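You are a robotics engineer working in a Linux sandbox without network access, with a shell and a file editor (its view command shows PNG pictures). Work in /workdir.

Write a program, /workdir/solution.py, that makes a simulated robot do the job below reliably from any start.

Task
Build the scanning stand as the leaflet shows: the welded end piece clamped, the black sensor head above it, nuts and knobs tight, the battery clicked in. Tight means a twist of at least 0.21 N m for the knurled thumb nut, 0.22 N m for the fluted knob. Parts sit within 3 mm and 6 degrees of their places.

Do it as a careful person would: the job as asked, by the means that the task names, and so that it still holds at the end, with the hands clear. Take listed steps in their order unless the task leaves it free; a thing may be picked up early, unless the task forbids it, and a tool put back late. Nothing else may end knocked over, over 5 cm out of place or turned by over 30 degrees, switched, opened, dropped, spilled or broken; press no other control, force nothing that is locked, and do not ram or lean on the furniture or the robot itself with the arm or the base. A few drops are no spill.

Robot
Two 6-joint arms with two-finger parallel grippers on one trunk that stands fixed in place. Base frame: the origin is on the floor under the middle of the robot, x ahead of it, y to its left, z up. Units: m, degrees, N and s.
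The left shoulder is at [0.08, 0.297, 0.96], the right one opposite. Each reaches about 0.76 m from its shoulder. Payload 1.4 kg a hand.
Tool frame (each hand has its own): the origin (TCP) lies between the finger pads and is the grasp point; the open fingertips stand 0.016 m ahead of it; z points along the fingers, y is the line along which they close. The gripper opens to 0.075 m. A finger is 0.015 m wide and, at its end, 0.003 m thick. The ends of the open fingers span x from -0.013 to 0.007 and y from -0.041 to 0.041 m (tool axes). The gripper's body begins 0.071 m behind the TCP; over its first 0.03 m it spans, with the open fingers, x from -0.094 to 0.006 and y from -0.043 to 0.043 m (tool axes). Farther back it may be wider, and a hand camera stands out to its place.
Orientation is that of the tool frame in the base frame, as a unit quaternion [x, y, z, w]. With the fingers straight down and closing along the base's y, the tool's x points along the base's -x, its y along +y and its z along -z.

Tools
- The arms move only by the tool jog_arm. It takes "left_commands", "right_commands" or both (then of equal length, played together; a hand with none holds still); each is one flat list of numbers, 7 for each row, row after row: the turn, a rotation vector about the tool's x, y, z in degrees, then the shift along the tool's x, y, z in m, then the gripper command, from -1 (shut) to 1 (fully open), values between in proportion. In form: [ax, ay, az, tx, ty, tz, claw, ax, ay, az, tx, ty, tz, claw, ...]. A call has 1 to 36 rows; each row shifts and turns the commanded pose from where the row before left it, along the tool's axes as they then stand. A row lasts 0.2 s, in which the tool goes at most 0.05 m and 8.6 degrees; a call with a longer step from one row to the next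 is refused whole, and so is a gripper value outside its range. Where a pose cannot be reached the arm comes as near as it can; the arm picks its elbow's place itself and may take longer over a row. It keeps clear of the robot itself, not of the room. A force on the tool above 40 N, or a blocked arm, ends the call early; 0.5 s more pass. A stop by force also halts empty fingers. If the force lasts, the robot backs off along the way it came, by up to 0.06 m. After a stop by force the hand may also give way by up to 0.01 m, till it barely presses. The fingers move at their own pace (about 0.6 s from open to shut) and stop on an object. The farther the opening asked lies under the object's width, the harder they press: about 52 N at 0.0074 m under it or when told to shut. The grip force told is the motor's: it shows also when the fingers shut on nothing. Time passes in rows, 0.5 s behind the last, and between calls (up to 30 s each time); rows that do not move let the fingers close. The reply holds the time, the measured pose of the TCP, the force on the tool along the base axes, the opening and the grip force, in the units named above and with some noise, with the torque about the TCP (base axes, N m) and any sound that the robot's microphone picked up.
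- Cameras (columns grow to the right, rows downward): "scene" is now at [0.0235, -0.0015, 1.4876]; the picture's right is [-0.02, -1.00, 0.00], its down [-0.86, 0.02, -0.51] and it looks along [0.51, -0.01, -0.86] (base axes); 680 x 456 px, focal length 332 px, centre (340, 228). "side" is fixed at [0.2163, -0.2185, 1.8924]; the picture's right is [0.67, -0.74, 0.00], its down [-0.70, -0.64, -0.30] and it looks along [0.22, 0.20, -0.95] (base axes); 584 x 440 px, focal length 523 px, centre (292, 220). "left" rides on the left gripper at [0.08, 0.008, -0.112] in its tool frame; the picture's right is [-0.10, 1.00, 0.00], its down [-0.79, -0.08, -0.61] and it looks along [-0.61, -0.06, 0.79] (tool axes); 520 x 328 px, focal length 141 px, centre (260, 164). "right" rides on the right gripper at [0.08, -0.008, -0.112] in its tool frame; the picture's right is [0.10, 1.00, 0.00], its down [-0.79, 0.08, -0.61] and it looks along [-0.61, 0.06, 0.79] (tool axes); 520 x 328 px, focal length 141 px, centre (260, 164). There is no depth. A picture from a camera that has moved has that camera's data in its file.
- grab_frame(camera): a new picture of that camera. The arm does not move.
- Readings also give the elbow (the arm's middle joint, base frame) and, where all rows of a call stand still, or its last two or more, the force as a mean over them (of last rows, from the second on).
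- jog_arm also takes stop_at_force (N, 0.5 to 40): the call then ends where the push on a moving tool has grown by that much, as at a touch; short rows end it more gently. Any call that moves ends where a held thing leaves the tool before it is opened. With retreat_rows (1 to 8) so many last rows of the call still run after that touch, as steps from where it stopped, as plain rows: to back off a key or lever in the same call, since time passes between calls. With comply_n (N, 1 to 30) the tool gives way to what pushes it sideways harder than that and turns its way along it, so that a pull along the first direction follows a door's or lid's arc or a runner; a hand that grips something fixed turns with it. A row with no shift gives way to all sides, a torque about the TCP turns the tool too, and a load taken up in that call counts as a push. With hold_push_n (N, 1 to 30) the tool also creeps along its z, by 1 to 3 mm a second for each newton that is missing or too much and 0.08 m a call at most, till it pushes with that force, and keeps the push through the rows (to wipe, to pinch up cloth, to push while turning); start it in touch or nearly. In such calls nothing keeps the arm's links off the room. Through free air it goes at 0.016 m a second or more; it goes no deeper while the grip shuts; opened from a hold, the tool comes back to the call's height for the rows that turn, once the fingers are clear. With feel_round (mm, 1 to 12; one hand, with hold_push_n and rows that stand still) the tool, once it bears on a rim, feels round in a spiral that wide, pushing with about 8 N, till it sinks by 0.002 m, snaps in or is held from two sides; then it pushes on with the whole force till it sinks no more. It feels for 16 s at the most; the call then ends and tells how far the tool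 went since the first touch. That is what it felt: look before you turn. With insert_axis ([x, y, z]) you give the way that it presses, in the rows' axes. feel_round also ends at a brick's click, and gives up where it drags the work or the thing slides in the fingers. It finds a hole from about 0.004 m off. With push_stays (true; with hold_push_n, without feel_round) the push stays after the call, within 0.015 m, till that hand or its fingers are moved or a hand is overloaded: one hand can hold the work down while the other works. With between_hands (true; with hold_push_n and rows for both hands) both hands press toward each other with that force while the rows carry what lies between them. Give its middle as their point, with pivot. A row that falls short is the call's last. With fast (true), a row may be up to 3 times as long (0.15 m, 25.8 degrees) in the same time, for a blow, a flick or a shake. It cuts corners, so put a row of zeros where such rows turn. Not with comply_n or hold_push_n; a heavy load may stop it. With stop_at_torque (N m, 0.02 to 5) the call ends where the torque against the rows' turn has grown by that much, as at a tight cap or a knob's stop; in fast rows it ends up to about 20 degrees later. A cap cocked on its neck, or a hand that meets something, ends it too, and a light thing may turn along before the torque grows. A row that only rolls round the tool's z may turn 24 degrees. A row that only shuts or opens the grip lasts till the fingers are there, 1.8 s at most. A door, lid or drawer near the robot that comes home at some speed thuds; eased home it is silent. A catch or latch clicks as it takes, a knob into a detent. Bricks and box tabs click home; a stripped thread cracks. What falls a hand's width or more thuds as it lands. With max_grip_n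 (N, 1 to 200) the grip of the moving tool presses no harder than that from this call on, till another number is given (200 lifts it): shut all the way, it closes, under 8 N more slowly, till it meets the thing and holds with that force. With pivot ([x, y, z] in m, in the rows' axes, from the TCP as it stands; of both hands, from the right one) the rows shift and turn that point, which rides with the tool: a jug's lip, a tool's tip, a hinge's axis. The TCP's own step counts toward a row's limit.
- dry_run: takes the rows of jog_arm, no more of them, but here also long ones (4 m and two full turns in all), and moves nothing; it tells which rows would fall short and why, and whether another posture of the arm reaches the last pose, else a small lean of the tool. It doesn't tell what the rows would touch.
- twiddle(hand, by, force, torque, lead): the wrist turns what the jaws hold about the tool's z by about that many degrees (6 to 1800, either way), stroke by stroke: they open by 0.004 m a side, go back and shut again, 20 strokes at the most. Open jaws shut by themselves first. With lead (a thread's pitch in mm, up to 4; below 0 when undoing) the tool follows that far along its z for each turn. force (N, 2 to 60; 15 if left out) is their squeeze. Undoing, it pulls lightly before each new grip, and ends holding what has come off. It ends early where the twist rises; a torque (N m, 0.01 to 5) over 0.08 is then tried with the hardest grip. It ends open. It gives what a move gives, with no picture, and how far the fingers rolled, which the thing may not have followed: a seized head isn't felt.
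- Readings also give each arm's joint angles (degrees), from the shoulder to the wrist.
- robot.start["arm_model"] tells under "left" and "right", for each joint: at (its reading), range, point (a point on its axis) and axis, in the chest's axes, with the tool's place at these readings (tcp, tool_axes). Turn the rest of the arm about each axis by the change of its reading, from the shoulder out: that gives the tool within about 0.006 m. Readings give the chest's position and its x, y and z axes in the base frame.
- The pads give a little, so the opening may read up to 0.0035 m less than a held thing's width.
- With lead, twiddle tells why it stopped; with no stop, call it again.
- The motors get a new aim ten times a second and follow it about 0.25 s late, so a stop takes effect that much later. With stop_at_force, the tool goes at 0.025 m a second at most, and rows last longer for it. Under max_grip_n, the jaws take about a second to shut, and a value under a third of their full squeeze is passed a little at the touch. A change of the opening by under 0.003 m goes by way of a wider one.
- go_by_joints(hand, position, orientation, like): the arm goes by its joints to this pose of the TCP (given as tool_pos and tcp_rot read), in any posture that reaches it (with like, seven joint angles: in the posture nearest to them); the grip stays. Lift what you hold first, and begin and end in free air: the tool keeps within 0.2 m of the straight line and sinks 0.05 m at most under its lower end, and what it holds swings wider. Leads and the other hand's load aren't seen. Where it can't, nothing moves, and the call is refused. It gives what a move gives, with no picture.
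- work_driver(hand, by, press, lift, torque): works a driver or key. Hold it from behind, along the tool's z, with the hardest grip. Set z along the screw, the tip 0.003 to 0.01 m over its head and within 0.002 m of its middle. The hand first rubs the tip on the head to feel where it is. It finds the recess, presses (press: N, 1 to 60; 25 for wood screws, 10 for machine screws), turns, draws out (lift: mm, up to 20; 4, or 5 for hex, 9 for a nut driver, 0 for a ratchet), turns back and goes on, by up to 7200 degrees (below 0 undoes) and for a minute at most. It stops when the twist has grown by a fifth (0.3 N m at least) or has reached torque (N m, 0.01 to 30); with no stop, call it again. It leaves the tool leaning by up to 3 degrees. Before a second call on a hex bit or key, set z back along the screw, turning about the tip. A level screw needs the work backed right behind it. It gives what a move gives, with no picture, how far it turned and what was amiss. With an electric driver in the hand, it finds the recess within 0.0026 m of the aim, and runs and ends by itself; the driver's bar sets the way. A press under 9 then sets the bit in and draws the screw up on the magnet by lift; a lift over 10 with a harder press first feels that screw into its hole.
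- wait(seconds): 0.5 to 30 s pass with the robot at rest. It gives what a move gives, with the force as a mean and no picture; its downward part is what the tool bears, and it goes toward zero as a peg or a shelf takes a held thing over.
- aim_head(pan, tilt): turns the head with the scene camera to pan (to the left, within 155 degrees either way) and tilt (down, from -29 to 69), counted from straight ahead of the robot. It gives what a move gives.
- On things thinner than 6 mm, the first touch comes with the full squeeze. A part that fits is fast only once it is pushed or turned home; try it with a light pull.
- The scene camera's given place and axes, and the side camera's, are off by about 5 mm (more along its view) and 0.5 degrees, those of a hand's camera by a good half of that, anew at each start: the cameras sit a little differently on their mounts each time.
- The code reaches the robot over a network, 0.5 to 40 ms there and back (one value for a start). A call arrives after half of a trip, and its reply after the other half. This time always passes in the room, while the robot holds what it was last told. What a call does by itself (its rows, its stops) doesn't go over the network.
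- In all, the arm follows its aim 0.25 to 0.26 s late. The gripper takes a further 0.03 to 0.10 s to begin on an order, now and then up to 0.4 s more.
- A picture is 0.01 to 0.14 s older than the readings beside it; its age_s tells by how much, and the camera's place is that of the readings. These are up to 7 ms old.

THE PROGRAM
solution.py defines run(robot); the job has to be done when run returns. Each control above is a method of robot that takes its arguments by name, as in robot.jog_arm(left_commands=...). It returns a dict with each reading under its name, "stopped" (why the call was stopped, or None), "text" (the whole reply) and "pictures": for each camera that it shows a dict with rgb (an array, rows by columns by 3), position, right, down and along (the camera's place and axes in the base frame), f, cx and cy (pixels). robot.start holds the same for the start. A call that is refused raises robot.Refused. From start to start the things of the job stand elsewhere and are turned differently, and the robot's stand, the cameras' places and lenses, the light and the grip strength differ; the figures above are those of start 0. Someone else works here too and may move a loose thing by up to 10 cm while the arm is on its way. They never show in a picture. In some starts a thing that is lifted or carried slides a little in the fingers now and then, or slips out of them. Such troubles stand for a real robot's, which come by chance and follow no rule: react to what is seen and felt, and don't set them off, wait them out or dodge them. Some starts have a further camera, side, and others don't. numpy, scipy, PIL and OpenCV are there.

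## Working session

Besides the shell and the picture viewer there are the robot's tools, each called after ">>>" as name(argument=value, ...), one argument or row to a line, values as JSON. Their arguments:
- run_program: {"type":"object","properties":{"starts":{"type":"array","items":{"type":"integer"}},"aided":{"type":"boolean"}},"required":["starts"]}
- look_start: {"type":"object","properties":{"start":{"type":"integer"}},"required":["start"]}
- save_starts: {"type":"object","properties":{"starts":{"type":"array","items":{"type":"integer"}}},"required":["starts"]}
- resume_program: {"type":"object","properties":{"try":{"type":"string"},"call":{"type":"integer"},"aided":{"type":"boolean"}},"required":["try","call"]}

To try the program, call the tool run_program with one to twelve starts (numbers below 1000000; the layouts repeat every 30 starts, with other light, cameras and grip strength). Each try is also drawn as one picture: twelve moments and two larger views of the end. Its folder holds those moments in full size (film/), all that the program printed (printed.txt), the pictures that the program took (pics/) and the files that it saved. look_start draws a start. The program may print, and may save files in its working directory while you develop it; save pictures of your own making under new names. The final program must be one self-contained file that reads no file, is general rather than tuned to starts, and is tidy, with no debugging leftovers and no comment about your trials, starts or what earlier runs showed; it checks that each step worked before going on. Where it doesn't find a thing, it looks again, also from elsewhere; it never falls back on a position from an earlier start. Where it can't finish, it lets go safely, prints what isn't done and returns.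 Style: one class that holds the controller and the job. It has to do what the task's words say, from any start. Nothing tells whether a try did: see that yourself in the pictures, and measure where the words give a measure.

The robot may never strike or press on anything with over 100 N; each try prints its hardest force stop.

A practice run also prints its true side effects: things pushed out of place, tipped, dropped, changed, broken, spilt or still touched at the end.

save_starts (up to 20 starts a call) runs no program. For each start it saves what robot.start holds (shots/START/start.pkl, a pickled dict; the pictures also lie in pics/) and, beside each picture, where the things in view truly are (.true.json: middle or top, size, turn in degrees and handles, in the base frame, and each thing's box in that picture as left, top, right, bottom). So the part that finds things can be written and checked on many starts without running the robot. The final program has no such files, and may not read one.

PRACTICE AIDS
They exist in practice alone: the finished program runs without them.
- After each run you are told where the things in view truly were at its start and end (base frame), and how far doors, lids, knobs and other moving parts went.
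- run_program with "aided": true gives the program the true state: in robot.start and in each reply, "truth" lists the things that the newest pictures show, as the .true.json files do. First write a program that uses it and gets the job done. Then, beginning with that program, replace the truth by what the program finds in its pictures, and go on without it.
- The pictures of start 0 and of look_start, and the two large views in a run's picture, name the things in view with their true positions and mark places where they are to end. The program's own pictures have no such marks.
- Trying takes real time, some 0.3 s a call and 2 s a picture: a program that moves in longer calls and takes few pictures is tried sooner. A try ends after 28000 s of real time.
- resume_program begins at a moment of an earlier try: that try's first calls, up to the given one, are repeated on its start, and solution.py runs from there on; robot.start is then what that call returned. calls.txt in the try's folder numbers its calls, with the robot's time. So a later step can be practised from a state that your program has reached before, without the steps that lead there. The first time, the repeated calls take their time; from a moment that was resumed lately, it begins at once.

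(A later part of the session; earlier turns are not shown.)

View /workdir/v/a.png

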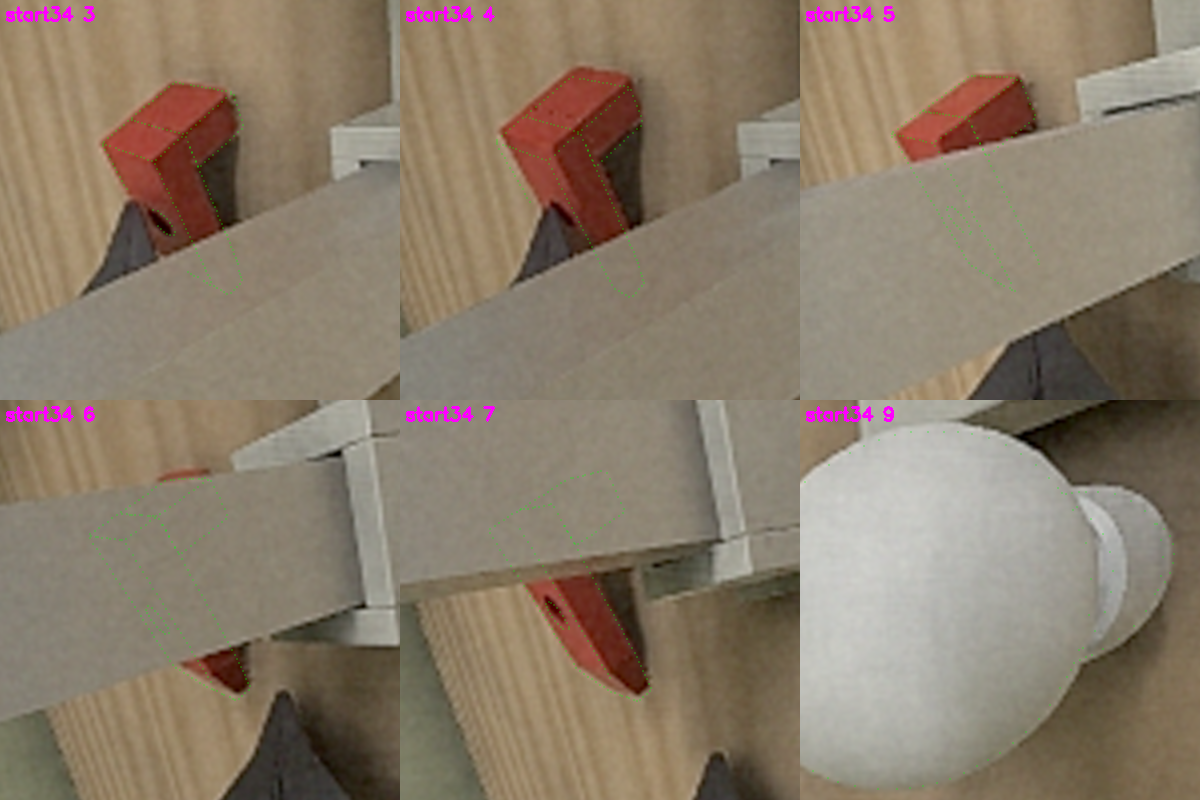

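```bash
cd /workdir/dev; ps aux | grep an28 | head; cut -c1-260 /tmp/o1.txt | tail -30; cut -c1-260 /tmp/o2.txt | tail -30; wc -l p[0-9]*.py
```

```text
agent    10994  0.0  0.0   4320  2656 ?        S    00:24   0:00 grep an28
32 182s EARLY hea-r
33 57s but-l but-r but-r
34 258s pos-l pos-l cla-l<c2.9 roll30 b45> cla-l
35 87s pos-l cla-l<c1.9 roll23 b32> cla-l cla-r
36 210s pos-l drag[-89.0, -35.0] but-l cla-l<c3.0 roll28 b29> cla-l cla-r
37 160s pos-l cla-l<c1.9 roll-19 b33> cla-r pos-l cla-l<c2.5 roll-3 b26> cla-l
40 106s pos-l pos-l nut-l
41 30s
44 69s
45 154s pos-l pos-l drag[-4.0, 72.0] drag[-35.0, 81.0] drag[-112.0, -1.0] nut-l
46 121s EARLY tar-l drag[-112.0, 5.0] hea-r
30 79s pos-l drag[-62.0, -37.0] cla-l<c2.3 roll-19 b41> cla-l
48 175s EARLY nut-l<c2.9 roll10 b22> cla-l cla-r cla-r
49 374s EARLY hea-r but-r<c2.0 roll10 b73> but-r but-r but-l but-r but-r nut-l<c3.1 roll-10 b25> nut-l
50 37s
51 351s EARLY nut-r<c2.1 roll-2 b22> cla-l<c1.9 roll16 b34> cla-l cla-r
52 240s EARLY nut-l<c1.9 roll-0 b27> cla-l<c1.8 roll-10 b90> cla-r cla-l
53 116s cla-l<c2.3 roll-5 b98> cla-l cla-r
    93 p10_geom.py
    93 p20_shapes.py
   209 p30_vision.py
   206 p40_arm.py
   199 p50_parts.py
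   216 p60_spot.py
   257 p70_motion.py
   121 p80_calib.py
   188 p81_find.py
   104 p82_plan.py
   151 p83_handle.py
   110 p84_insert.py
    73 p85_screw.py
   161 p86_fetch.py
    93 p87_job.py
  2274 total
```

```bash
cd /workdir/dev; cat p50_parts.py p70_motion.py
```

```text
# ------------------------------------------------------------------- kit
# The bench's axes have their origin on the table top under the middle of the base plate.

DECK = 22
BLACK_RINGS = [(27, -50), (27, 50), (-27, 0)]
YELLOW_RINGS = [(-27, -50), (-27, 50)]
WHITE_RINGS = [(62, -100), (-62, 100)]
SPARE_HOLES = [(62, 0), (-62, 0), (62, 100), (-62, -100)]
SCREWS = [(x, y) for x in (-76, 76) for y in (-156, 156)]
UNEVEN = np.array([(*at, 0) for at in BLACK_RINGS + YELLOW_RINGS + WHITE_RINGS + SPARE_HOLES
                   + SCREWS]) * MM

PLATE = joined(
    box(180, 340, 0.5, DECK, step=3),
    *[circle(11.45, DECK, *at) for at in BLACK_RINGS + YELLOW_RINGS + WHITE_RINGS],
    *[circle(5.1, DECK, *at) for at in YELLOW_RINGS + WHITE_RINGS + SPARE_HOLES],
    *[painted('black', box(31.2, 31.2, DECK, 52, y=148 * s), window(18.5, 18.5, 52, y=148 * s),
              *[box(3.8, 13.3, DECK, 29.5, x, 103 * s) for x in (13.8, -13.8)]) for s in SIDES],
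    *[lathed((3.8, DECK), (3.8, 64), y=84 * s) for s in SIDES])
TABLE = joined(box(712, 1280, -40, 0, x=124, step=99))
LEAFLET = joined(box(2, 420, 0, 297, x=1, step=3))
RACKS = joined(
    box(88.5, 184, 0, 20, -121, 310, step=3),
    box(95, 12, 0, 16.5, 7.5, 371.5), box(95, 12, 0, 16.5, 7.5, 392),
    box(38, 102, 0, 4, 113, 318), *[box(28.5, 28.5, 4, 27, 113, 318 + 32 * s) for s in SIDES],
    box(12, 180, 0, 4, -156), *[box(70, 12, 0, 14, -156, 90 * s) for s in SIDES])
POST_RACK = pose([(113 * MM, (318 + 32 * s) * MM, 4 * MM) for s in SIDES])
BRIDGE_RACK = pose((-156 * MM, 0, 14 * MM), 90 * Z)

# What has the colour of a part on the plate and the racks without being one.
DARK_MARKS = joined(
    *[lathed((11.5, DECK - 1), (11.5, DECK), x=x, y=y) for x, y in BLACK_RINGS],
    *[lathed((5.5, DECK - 1), (5.5, DECK), x=x, y=y)
      for x, y in YELLOW_RINGS + WHITE_RINGS + SPARE_HOLES + SCREWS
      + [(x, y) for x in (-145, -97) for y in (239, 287, 335, 383)]],
    *[piece for s in SIDES for piece in (box(31.5, 31.5, DECK, 52, y=148 * s),
                                         box(32, 13.5, DECK, 29.5, y=103 * s))],
    box(95, 9, 0, 16.5, 7.5, 382))
YELLOW_MARKS, WHITE_MARKS = (
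    joined(*[lathed((11.5, DECK - 1), (11.5, DECK), x=x, y=y) for x, y in rings])
    for rings in (YELLOW_RINGS, WHITE_RINGS))
MARKS = {'black': [DARK_MARKS], 'olive': [DARK_MARKS], 'brass': [YELLOW_MARKS],
         'orange': [YELLOW_MARKS], 'white': [WHITE_MARKS]}


def grips(height, width, ways=(0,), xs=(0,), y=0, bite=8, cost=0.0, tilts=range(-63, 73, 9)):
    """Grips at these points of a part, which the fingertips pass by the bite.

    The hand leans by each of the tilts toward each of the ways.
    """
    return [Record(width=width * MM, cost=cost, point=np.array([x, y, height]) * MM, firm=True,
                   tool=pose(np.array([x, y, height]) * MM, way * Z) @ spin(Y, 180 - tilt)
                   @ pose((MM, 0, (bite - 16) * MM)))
            for x in xs for way in ways for tilt in tilts]


def peg_grips(width):
    """Grips on a peg that stands, lies, or stands on its head."""
    return (grips(25, width, bite=6.5)
            + grips(23, width, bite=2, cost=0.3, tilts=(-54, -45, -36, 36, 45, 54))
            + grips(21, width, bite=4.5, cost=0.3, tilts=(-105, -90, -75, 75, 90, 105, 180))
            + grips(6, 10, bite=2, cost=0.5, tilts=(-135, -126, -120, 120, 126, 135))
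            + grips(4, 10, bite=2, cost=1, tilts=(-90, -75, 75, 90)))


def skin_of(shape, step=1.2 * MM):
    """Points all over the surface of a shape."""
    low, high = shape.points.min(0), shape.points.max(0)
    points = corners_of(*[np.arange(a + 1e-4, b, step) for a, b in zip(low, high)])
    outside = np.min([(points @ one.planes[:, :3].T + one.planes[:, 3]).max(1)
                      for one in shape.solids], 0)
    return np.r_[points[(outside < 0) & (outside > -step)], shape.edges[:, :3]]


def pinch(skin, tool):
    """The grip, if any, that the fingers get on this surface; a skewed one only does to drag."""
    points = apply(inverse(tool), skin)
    least = np.interp(-points[:, 2], -FINGER[:, 0] * MM, FINGER[:, 1] * MM)
    inside = np.min([points[:, 0] - least, 6.5 * MM - points[:, 0], 0.016 - points[:, 2]], 0)
    inner, outer = points[inside > 2.5 * MM], points[inside > -MM]
    if len(inner) < 10:
        return None
    ends = np.array([inner[s * inner[:, 1] > (s * inner[:, 1]).max() - MM].mean(0) for s in SIDES])
    width, middle, span = np.ptp(outer[:, 1]), ends.mean(0), np.ptp(inner[:, 1])
    if not 0.01 < width < min(0.062, span + 1.5 * MM) or angle(ends[0] - ends[1], Y) > 25:
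        return None
    near = points[np.linalg.norm((points - middle)[:, ::2], axis=1) < 0.012]
    rocked = unit(Y + np.array([lean * axis for lean in (0.14, 0.4) for axis in (X, -X, Z, -Z)]))
    skewed = np.ptp(near @ rocked.T, axis=0).min() < np.ptp(near[:, 1]) - 0.8 * MM
    return Record(width=width, point=apply(tool, middle), tool=tool @ pose(middle[1] * Y),
                  cost=1.3 + 2 * skewed + (width - span) / MM + abs(middle[2] - 0.005) / 0.01,
                  firm=not skewed)


def entry(depth, lean=0, tip=(0, 0, 0), ways=range(0, 360, 30), thread=0):
    """How a part enters its seat: its tip meets the mouth at this depth above its end place.

    It is stroked over the mouth along one of the ways, leaning so that its low edge catches:
    forward for a peg, backward for a hole.
    """
    return Record(depth=depth * MM, lean=lean, tip=np.array(tip) * MM, thread=thread * MM,
                  ways=spin(Z, np.array(ways))[:, :3, 0])


def kind(shape, folds, weight, seats, entry, grips, rests=(0 * Y,)):
    """A sort of part.

    It looks alike so many times in a turn, and comes to rest tipped by the given rotation vectors.
    """
    tipped = pose(turn=rests)
    grips = [grip for grip in grips
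             for balls in [hand_balls(0, round(grip.width / MM) + 8)]
             if room(apply(grip.tool, balls[:, :3]), balls[:, 3], [(shape, ORIGIN)]) > 0]
    return Record(shape=shape, twins=spin(Z, np.arange(folds) * 360 / folds), round=folds == ROUND,
                  colour=next(one.colour for one in shape.solids if one.colour), grips=grips,
                  rests=shifted(tipped, -apply(tipped, shape.points).min(1) * Z), weight=weight,
                  seats=[pose(np.array(seat[:3]) * MM, seat[3] * Z) for seat in seats],
                  **vars(entry))


ROUND = 24
PEG_FOOT = DECK - 14
STEM = lathed((4.8, 0), (4.8, 14))
BOTH_WAYS, ACROSS, DIAGONALS = (0, 180), (90, 270), (45, 135, 225, 315)
FROM_BELOW = (-144, -135, -126, 126, 135, 144, 180)
PEGS = ('rest button', 'locating pin', 'reference target')
CARRIERS = ('sensor bridge', 'black sensor head')

# The parts in the leaflet's order.
KINDS = {
    'rest button': kind(
        joined(STEM, painted('black', lathed((9.85, 14.2), (9.85, 27.8)))),
        ROUND, 0.4, [(*at, PEG_FOOT, 0) for at in BLACK_RINGS], entry(14, 9),
        peg_grips(20), (0 * Y, 90 * Y, 70 * Y, 180 * Y)),
    'locating pin': kind(
        painted('brass', STEM, lathed((7.9, 14.2), (7.9, 27.6)),
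                lathed((3.9, 27.6), (3.9, 34), (1.8, 41))),
        ROUND, 0.4, [(*at, PEG_FOOT, 0) for at in YELLOW_RINGS], entry(14, 9),
        peg_grips(16), (0 * Y, 90 * Y)),
    'welded end piece': kind(
        painted('olive', box(130, 80, 0, 2.8), *[circle(4.4, 2.8, 50 * s, -27) for s in SIDES],
                box(56, 45, 2.8, 42.6, y=9.5), window(50, 39, 42.6, y=9.5)),
        1, 4.2, [(0, 0, 36, -90)], entry(13, tip=(0, -27, 0)),
        grips(28, 45, BOTH_WAYS, y=9.5, bite=12) + grips(28, 56, ACROSS, y=9.5, bite=12, cost=0.5)),
    'strap clamp': kind(
        painted('red', box(10, 22, 0, 16.8, x=-22), circle(4.5, 27, -3),
                solid(np.r_[corners_of((-27, 16), (-11, 11), (16.8, 27)),
                            corners_of((27,), (-8.9, 8.9), (16.8, 22.5))])),
        1, 1, [(0, -81, DECK, 90), (0, 81, DECK, -90)], entry(25, -8, (-3, 0, 17)),
        grips(22, 22, BOTH_WAYS, (-8,)) + grips(25, 22, BOTH_WAYS, (-8,), bite=6, cost=0.3),
        (21 * Y, 0 * Y, 90 * X, -90 * X, 180 * X)),
    'knurled thumb nut': kind(
        painted('brass', lathed((10.5, 0), (10.5, 5.3)), lathed((13.7, 5.3), (13.7, 16)),
                circle(4.15, 16)),
        ROUND, 0.6, [(0, -84, 49, 0), (0, 84, 49, 0)], entry(7.5, -8, thread=7.5),
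        grips(11, 27) + grips(11, 27, bite=5, cost=0.3)
        + grips(9, 27, bite=2, cost=1, tilts=FROM_BELOW), (0 * Y, 90 * Y, 180 * Y)),
    'reference target': kind(
        joined(STEM, lathed((4.2, 26), (4.2, 34)),
               painted('white', lathed((7.8, 14.3), (7.8, 26)), ball(12, 44))),
        ROUND, 0.4, [(*at, PEG_FOOT, 0) for at in WHITE_RINGS], entry(14, 9),
        grips(44, 24, tilts=range(-135, 136, 9)), (0 * Y, 81 * Y, 48 * Y)),
    'square post': kind(
        joined(painted('steel', box(18, 18, 0, 152)), lathed((3.8, 152), (3.8, 173))),
        4, 1.5, [(0, -148, DECK, 0), (0, 148, DECK, 0)], entry(30, 5, ways=DIAGONALS),
        grips(135, 18, bite=16) + grips(100, 18, bite=16), (0 * Y, 90 * Y)),
    'sensor bridge': kind(
        painted('blue', box(324, 56, 0, 8, step=3), circle(18, 8),
                *[joined(box(4.2, 40, 8, 16, 44 * s), circle(4.3, 8, 148 * s)) for s in SIDES]),
        2, 3.7, [(0, 0, 174, 90)], entry(21, -8, ways=ACROSS),
        grips(4, 56, bite=12) + grips(6, 56, bite=5, cost=1)
        + grips(4, 56, xs=(-25, 25), bite=12, cost=3)
        + grips(15, 4, (90,), (-44, 44), bite=1.5, cost=3.5)),
    'fluted knob': kind(
        painted('black', lathed((8.4, 0), (8.4, 7.7)),
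                lathed((16.5, 7.7), (16.5, 18), (11.5, 20.2), (3, 22))),
        ROUND, 0.3, [(0, -148, 182, 0), (0, 148, 182, 0)], entry(6, -8, thread=7),
        grips(13, 33, bite=9) + grips(13, 33, bite=5, cost=0.3)
        + grips(12, 33, bite=3, cost=1, tilts=FROM_BELOW), (0 * Y, 90 * Y, 38 * Y, 180 * Y)),
    'black sensor head': kind(
        joined(lathed((15, 0), (15, 22)), box(80, 49.5, 22, 31),
               painted('black', box(78, 49, 31, 73), box(51.2, 38.7, 73, 80.5),
                       window(45.2, 33, 80.5))),
        2, 3, [(0, 0, 160, 90)], entry(22),
        grips(55, 50, bite=14) + grips(65, 50, bite=9, cost=0.5)
        + grips(62, 50, xs=(-20, 20), bite=14, cost=2) + grips(82, 51, (90,), bite=4, cost=4)
        + grips(48, 50, xs=(-15, 15), cost=1, tilts=(-135, -117, -90, 90, 117, 135))
        + grips(77, 51, (90,), bite=3, cost=4, tilts=(-75, -60, -45, 45, 60, 75)),
        (0 * Y, 90 * Y, 90 * X, 180 * X)),
    'battery': kind(
        joined(painted('orange', box(43.6, 31.3, 0.5, 27.5)),
               *[box(32, 0.2, 12, 24, y=15.7 * s) for s in SIDES]),
        2, 0.6, [(0, 0, 234.5, 90)], entry(6, 5, ways=DIAGONALS),
        grips(21, 32, bite=10) + grips(21, 44, (90,), bite=10) + grips(22, 32, cost=0.3)
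        + grips(22, 44, (90,), cost=0.3)
        + grips(11, 44, (90,), cost=1, tilts=FROM_BELOW),
        (0 * Y, 90 * X, 90 * Y, 180 * X)),
}

# -------------------------------------------------------------- the job

WIDE_OPEN = 0.075
MOVE_COST = 2.5
PUSH = 2.5
RUN_UP = 0.003
OVERHEAD = 0.085
FIRM_TWIST = 0.48
TALL = 0.06


class StandBuilder:
    """Finds the parts, and puts them together in the leaflet's order."""

    def __init__(self, robot):
        self.robot = robot
        self.mishaps = (RuntimeError, LookupError, ValueError, robot.Refused)
        self.chance = np.random.default_rng(0)
        self.fixtures = [(TABLE, ORIGIN), (PLATE, ORIGIN), (RACKS, ORIGIN)]
        self.trunk = []
        self.parts = []
        self.scene_pose = None
        self.lost = {}
        self.carrier = ORIGIN
        self.clicked = False
        self.arms = [self.new_arm('left', 1), self.new_arm('right', -1)]
        self.read(robot.start)

    def new_arm(self, name, side):
        stand = pose((0.06, 0.3 * side, 0.96))
        return Record(name=name, side=side, stand=stand, foot=stand, mount=None, errors=USUAL,
                      spread=np.diag(DOUBT ** 2), joints=None, command=None, synced=False,
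                      drag=np.array([-DRAG, DRAG]), ways=np.zeros(6), opening=WIDE_OPEN,
                      signs=(-side, 1, 1, 1, side, side), part=None, hold=None)

    # ---------------------------------------------------------- moving

    def read(self, reply):
        """Takes the readings of a reply into the arms' state."""
        self.clicked |= 'snap' in reply.get('text', '').partition('heard')[2]
        for arm in self.arms:
            arm.gap = max(0.0, reply[f'{arm.name}_finger_gap'])
            arm.force = np.array(reply.get(f'{arm.name}_mean force')
                                 or reply[f'{arm.name}_wrist_force'])
            arm.moment = np.array(reply[f'{arm.name}_moment'])
            angles = np.delete(reply[f'{arm.name}_joint angles'], 2)
            tool = chain((angles - ZERO_READINGS) * arm.signs)[-1]
            tool[:3, 3] = reply[f'{arm.name}_tool_pos'] - arm.stand[:3, 3]
            before, arm.joints = arm.joints, joints_for(tool)
            if arm.command is None:
                arm.command, arm.synced = arm.joints, False
            if before is not None:
                self.forget(arm, np.exp(-np.abs(arm.joints - before).max() / 20))
            arm.sides = np.tanh((arm.command - arm.joints) / DRAG * 2)
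            self.locate(arm)
        return reply

    @staticmethod
    def locate(arm):
        arm.tool = true_tool(arm, arm.errors)
        arm.posture = arm.joints + joint_errors(arm.errors, arm.joints, arm.sides)
        if arm.part:
            arm.part.pose = arm.tool @ arm.hold

    @staticmethod
    def forget(arm, kept):
        """Lets the part of the hand's error that follows no rule fade to this share."""
        share = np.ones_like(DOUBT)
        share[WANDER] = kept
        arm.errors = arm.errors * share
        arm.spread = arm.spread * np.outer(share, share) + np.diag((1 - share ** 2) * DOUBT ** 2)

    def send(self, arm, commands, **options):
        """Plays these joint commands, one or more rows each; returns the last reply.

        A nearly straight elbow is moved slowly, since the hand then lags its readings.
        """
        if not arm.synced:
            self.sync(arm)
        commands = np.array([arm.command, *np.clip(commands, LOWEST - RESERVE, HIGHEST + RESERVE)])
        claw = float(np.clip(2 * arm.opening / WIDE_OPEN - 1, -1, 1))
        aims, rows = chain(commands)[-1], []
        lags = np.abs(np.diff(straightness(commands[:, 2] - STRAIGHT))) * 14
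        for aim, goal, lag in zip(aims, aims[1:], lags):
            count = 1 + int(max(np.linalg.norm(goal[:3, 3] - aim[:3, 3]) / 0.048, lag,
                                np.linalg.norm(turn_between(aim, goal)) / 8.4))
            steps = between(aim, goal, np.arange(count + 1) / count)
            rows += [[*turn_between(ORIGIN, change), *change[:3, 3], claw]
                     for change in inverse(steps[:-1]) @ steps[1:]]
        for first in range(0, len(rows), 36):
            flat = np.ravel(rows[first:first + 36]).tolist()
            reply = self.robot.jog_arm(**{f'{arm.name}_commands': flat}, **options)
            if reply['stopped']:
                break
        arm.command = None if reply['stopped'] else commands[-1]
        self.read(reply)
        if arm.part and arm.gap < max(arm.grip.width - 0.007, MM):
            part, arm.part = arm.part, None
            self.lose(part, 'slipped out of the fingers')
        return reply

    def sync(self, arm):
        """Gives the arm an absolute command, so that it is known where the next rows start."""
        aim = arm.stand @ chain(arm.command)[-1]
        elbow_up = (arm.command + (0, -5, 10, -5, 0, 0)) * arm.signs + ZERO_READINGS
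        try:
            self.read(self.robot.go_by_joints(
                hand=arm.name, position=aim[:3, 3].tolist(), like=np.insert(elbow_up, 2, 0).tolist(),
                orientation=Rotation.from_matrix(aim[:3, :3]).as_quat().tolist()))
            arm.synced = True
        except self.robot.Refused:
            arm.synced = False

    @staticmethod
    def leads(arm, postures, ways):
        """How far the command must lead the readings, for friction and for what the hand holds."""
        lead = arm.drag.mean(0) + ways * (arm.drag[1] - arm.drag[0]) / 2
        if arm.part:
            kind = arm.part.kind
            lead = lead + strain(postures, apply(arm.hold, kind.shape.middle), kind.weight * Z)
        return lead

    def follow(self, arm, path, free=True, **options):
        """Moves through these true postures.

        In free air the friction is learnt from how far the joints trail at the end.
        """
        if leeway(arm, path[-1]) < min(leeway(arm, arm.posture) - 3, -4.5):
            raise RuntimeError(f'the {arm.name} arm does not reach so far')
        ways = []
        for step in np.diff(path, axis=0, prepend=[arm.posture]):
            arm.ways = np.clip(arm.ways + step / DRAG * 6, -1, 1)
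            ways.append(arm.ways)
        readings = path - joint_errors(arm.errors, path - arm.errors[OFFSET], np.array(ways))
        commands = readings + self.leads(arm, path, np.array(ways))
        reply = self.send(arm, [*commands, commands[-1]], **options)
        if free and reply['stopped']:
            raise RuntimeError(f"the {arm.name} arm was {reply['stopped']}")
        if free and np.linalg.norm((chain(readings[-1])[-1] - chain(arm.joints)[-1])[:3, 3]) > 0.03:
            arm.command, arm.synced = arm.joints, False
            raise RuntimeError(f'the {arm.name} arm fell short of its way')
        if free:
            weights = np.clip([-arm.ways, arm.ways], 0, 1)
            arm.drag = np.clip(arm.drag + 0.5 * weights * (readings[-1] - arm.joints),
                               [-2.5 * DRAG, -0.3 * DRAG], [0.3 * DRAG, 2.5 * DRAG])
        return reply

    def bear(self, arm, frame, force, rows=2):
        """Commands the held part to this pose, and so far beyond it as to exert this force."""
        tool = frame @ inverse(arm.hold)
        aim, lower = posture(arm, np.array([tool, shifted(tool, -2 * MM * Z)]))
        arm.ways = np.clip((lower - aim) / DRAG * 6, -1, 1)
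        command = (aim - joint_errors(arm.errors, arm.joints, arm.ways)
                   + self.leads(arm, aim, arm.ways)
                   + strain(aim, apply(arm.hold, arm.part.kind.tip), force))
        return self.send(arm, np.linspace(arm.command, command, rows + 1)[1:])

    def glide(self, arm, tool, step=0.012, **options):
        """Moves the tool straight to this pose."""
        count = 1 + int(max(np.linalg.norm(tool[:3, 3] - arm.tool[:3, 3]) / step,
                            np.linalg.norm(turn_between(arm.tool, tool)) / 6))
        tools = between(arm.tool, tool, np.arange(1, count + 1) / count)
        return self.follow(arm, posture(arm, tools), **options)

    def lift(self, arm, height, **options):
        self.glide(arm, self.stretched(arm, arm.tool, height * Z), **options)

    def open_to(self, arm, opening, **options):
        arm.opening = min(opening, WIDE_OPEN)
        return self.send(arm, [arm.command] * 2, **options)

    def bodies(self, arm=None, without=None, alone=False):
        """All that may stand in the way of this arm, or in a camera's view."""
        skipped = (without, arm and arm.part)
        unseen = [part for name, part in self.lost.items() if arm and name == 'square post']
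        return (self.fixtures + (self.trunk if arm else [])
                + [(part.kind.shape, part.pose) for part in self.parts + unseen
                   if not any(part is other for other in skipped)]
                + [body for other in self.arms if other is not arm and not alone
                   for body in arm_bodies(other)])

    def travel(self, arm, tool):
        """Moves the tool to this pose, round everything on the bench."""
        self.sync(arm)
        corners = self.route(arm, tool)
        places = chain(corners)[-1][:, :3, 3]
        rows = np.maximum(np.linalg.norm(np.diff(places, axis=0), axis=1) / 0.04,
                          np.abs(np.diff(corners, axis=0)).max(1) / 8)
        marks = np.r_[0, np.cumsum(rows + 1e-6)]
        count = int(marks[-1]) + 4
        pace = np.minimum(np.minimum(np.arange(count), np.arange(count)[::-1]) + 1, 3)
        stops = np.cumsum(pace) / pace.sum() * marks[-1]
        self.follow(arm, np.stack([np.interp(stops, marks, one) for one in corners.T], 1))

    def route(self, arm, tool, strays=0):
        """The corners, as postures, of a short way with room to spare."""
        bodies, gap, load = self.bodies(arm), max(arm.gap, arm.opening), np.zeros((0, 4))
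        if arm.part:
            points = apply(arm.hold, arm.part.kind.shape.marks)
            load = np.c_[points, np.full(len(points), 2 * MM)]
        ends = np.array([arm.posture, posture(arm, tool)])
        at_ends = arm_room(arm, ends, gap, bodies, load)
        nodes = np.vstack([self.detours(arm, end, strays) for end in ends])
        nodes = np.r_[ends, nodes[arm_room(arm, nodes, gap, bodies, load) > 0.004]]
        places = chain(nodes)[-1][:, :3, 3]
        low = ramp(arm_room(arm, nodes, gap, bodies[:1], load, OVERHEAD), OVERHEAD, 0.04)
        lengths = (np.linalg.norm(places[:, None] - places, axis=2) + 0.03
                   + np.abs(nodes[:, None] - nodes).max(2) * 0.002)

        @cache
        def spare(first, second):
            count = 3 + int(lengths[first, second] / 0.012)
            postures = np.linspace(nodes[first], nodes[second], count)
            away = np.linalg.norm(chain(postures)[-1][:, None, :3, 3] - places[:2], axis=2)
            free = arm_room(arm, postures, gap, bodies, load)
            return np.where(free > (at_ends - MM + 0.15 * away).min(1), np.inf, free).min()

        for wanted in (0.022, 0.012, 0.004):
            costs = lengths + 2 * np.maximum(low[:, None], low) * apart(places[:, None], places)
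            while True:
                earlier = dijkstra(costs, indices=1, return_predecessors=True)[1]
                if earlier[0] < 0:
                    break
                way = [0]
                while way[-1] != 1:
                    way.append(earlier[way[-1]])
                tight = next((leg for leg in zip(way, way[1:]) if spare(*leg) < wanted), None)
                if tight is None:
                    return nodes[way]
                costs[tight] = costs[tight[::-1]] = 0
        if strays:
            raise LookupError(f'the {arm.name} arm finds no free way')
        return self.route(arm, tool, strays=60)

    def detours(self, arm, joints, strays):
        """Postures above and behind this one, also with the wrist straight, and some at random."""
        tool, plain = true_chain(arm, joints * [(1, 1, 1, 1, 1, 1), (1, 1, 1, 1, 0, 0)])[-1]
        shifts = pose([up * Z - back * spin(Z, joints[0])[:3, 0]
                       for up in (0.03, 0.08, 0.14, 0.21, 0.3) for back in (0, 0.04, 0.11, 0.22)])
        nudges = pose(self.chance.normal(-0.03 * Z, (0.03, 0.01, 0.02), (strays, 3)),
                      self.chance.normal(0, (5, 15, 5), (strays, 3)))
        postures = posture(arm, np.r_[shifts @ tool, shifts @ plain, tool @ nudges])
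        return postures[leeway(arm, postures) > 0]

    @staticmethod
    def stretched(arm, tool, shift):
        """This tool pose shifted by so much, or as far as the arm gets."""
        tools = pose(np.outer(np.linspace(0, 1, 13), shift)) @ tool
        return tools[np.cumprod(leeway(arm, posture(arm, tools[1:])) > -1.5).sum()]

    def parking(self, arm):
        return arm.foot @ chain(np.array([48 * arm.side, -3, 9, -42, 0, 0.0]))[-1]

    def park(self, arm):
        if np.linalg.norm(arm.tool[:3, 3] - self.parking(arm)[:3, 3]) > 0.04:
            self.travel(arm, self.parking(arm))
```

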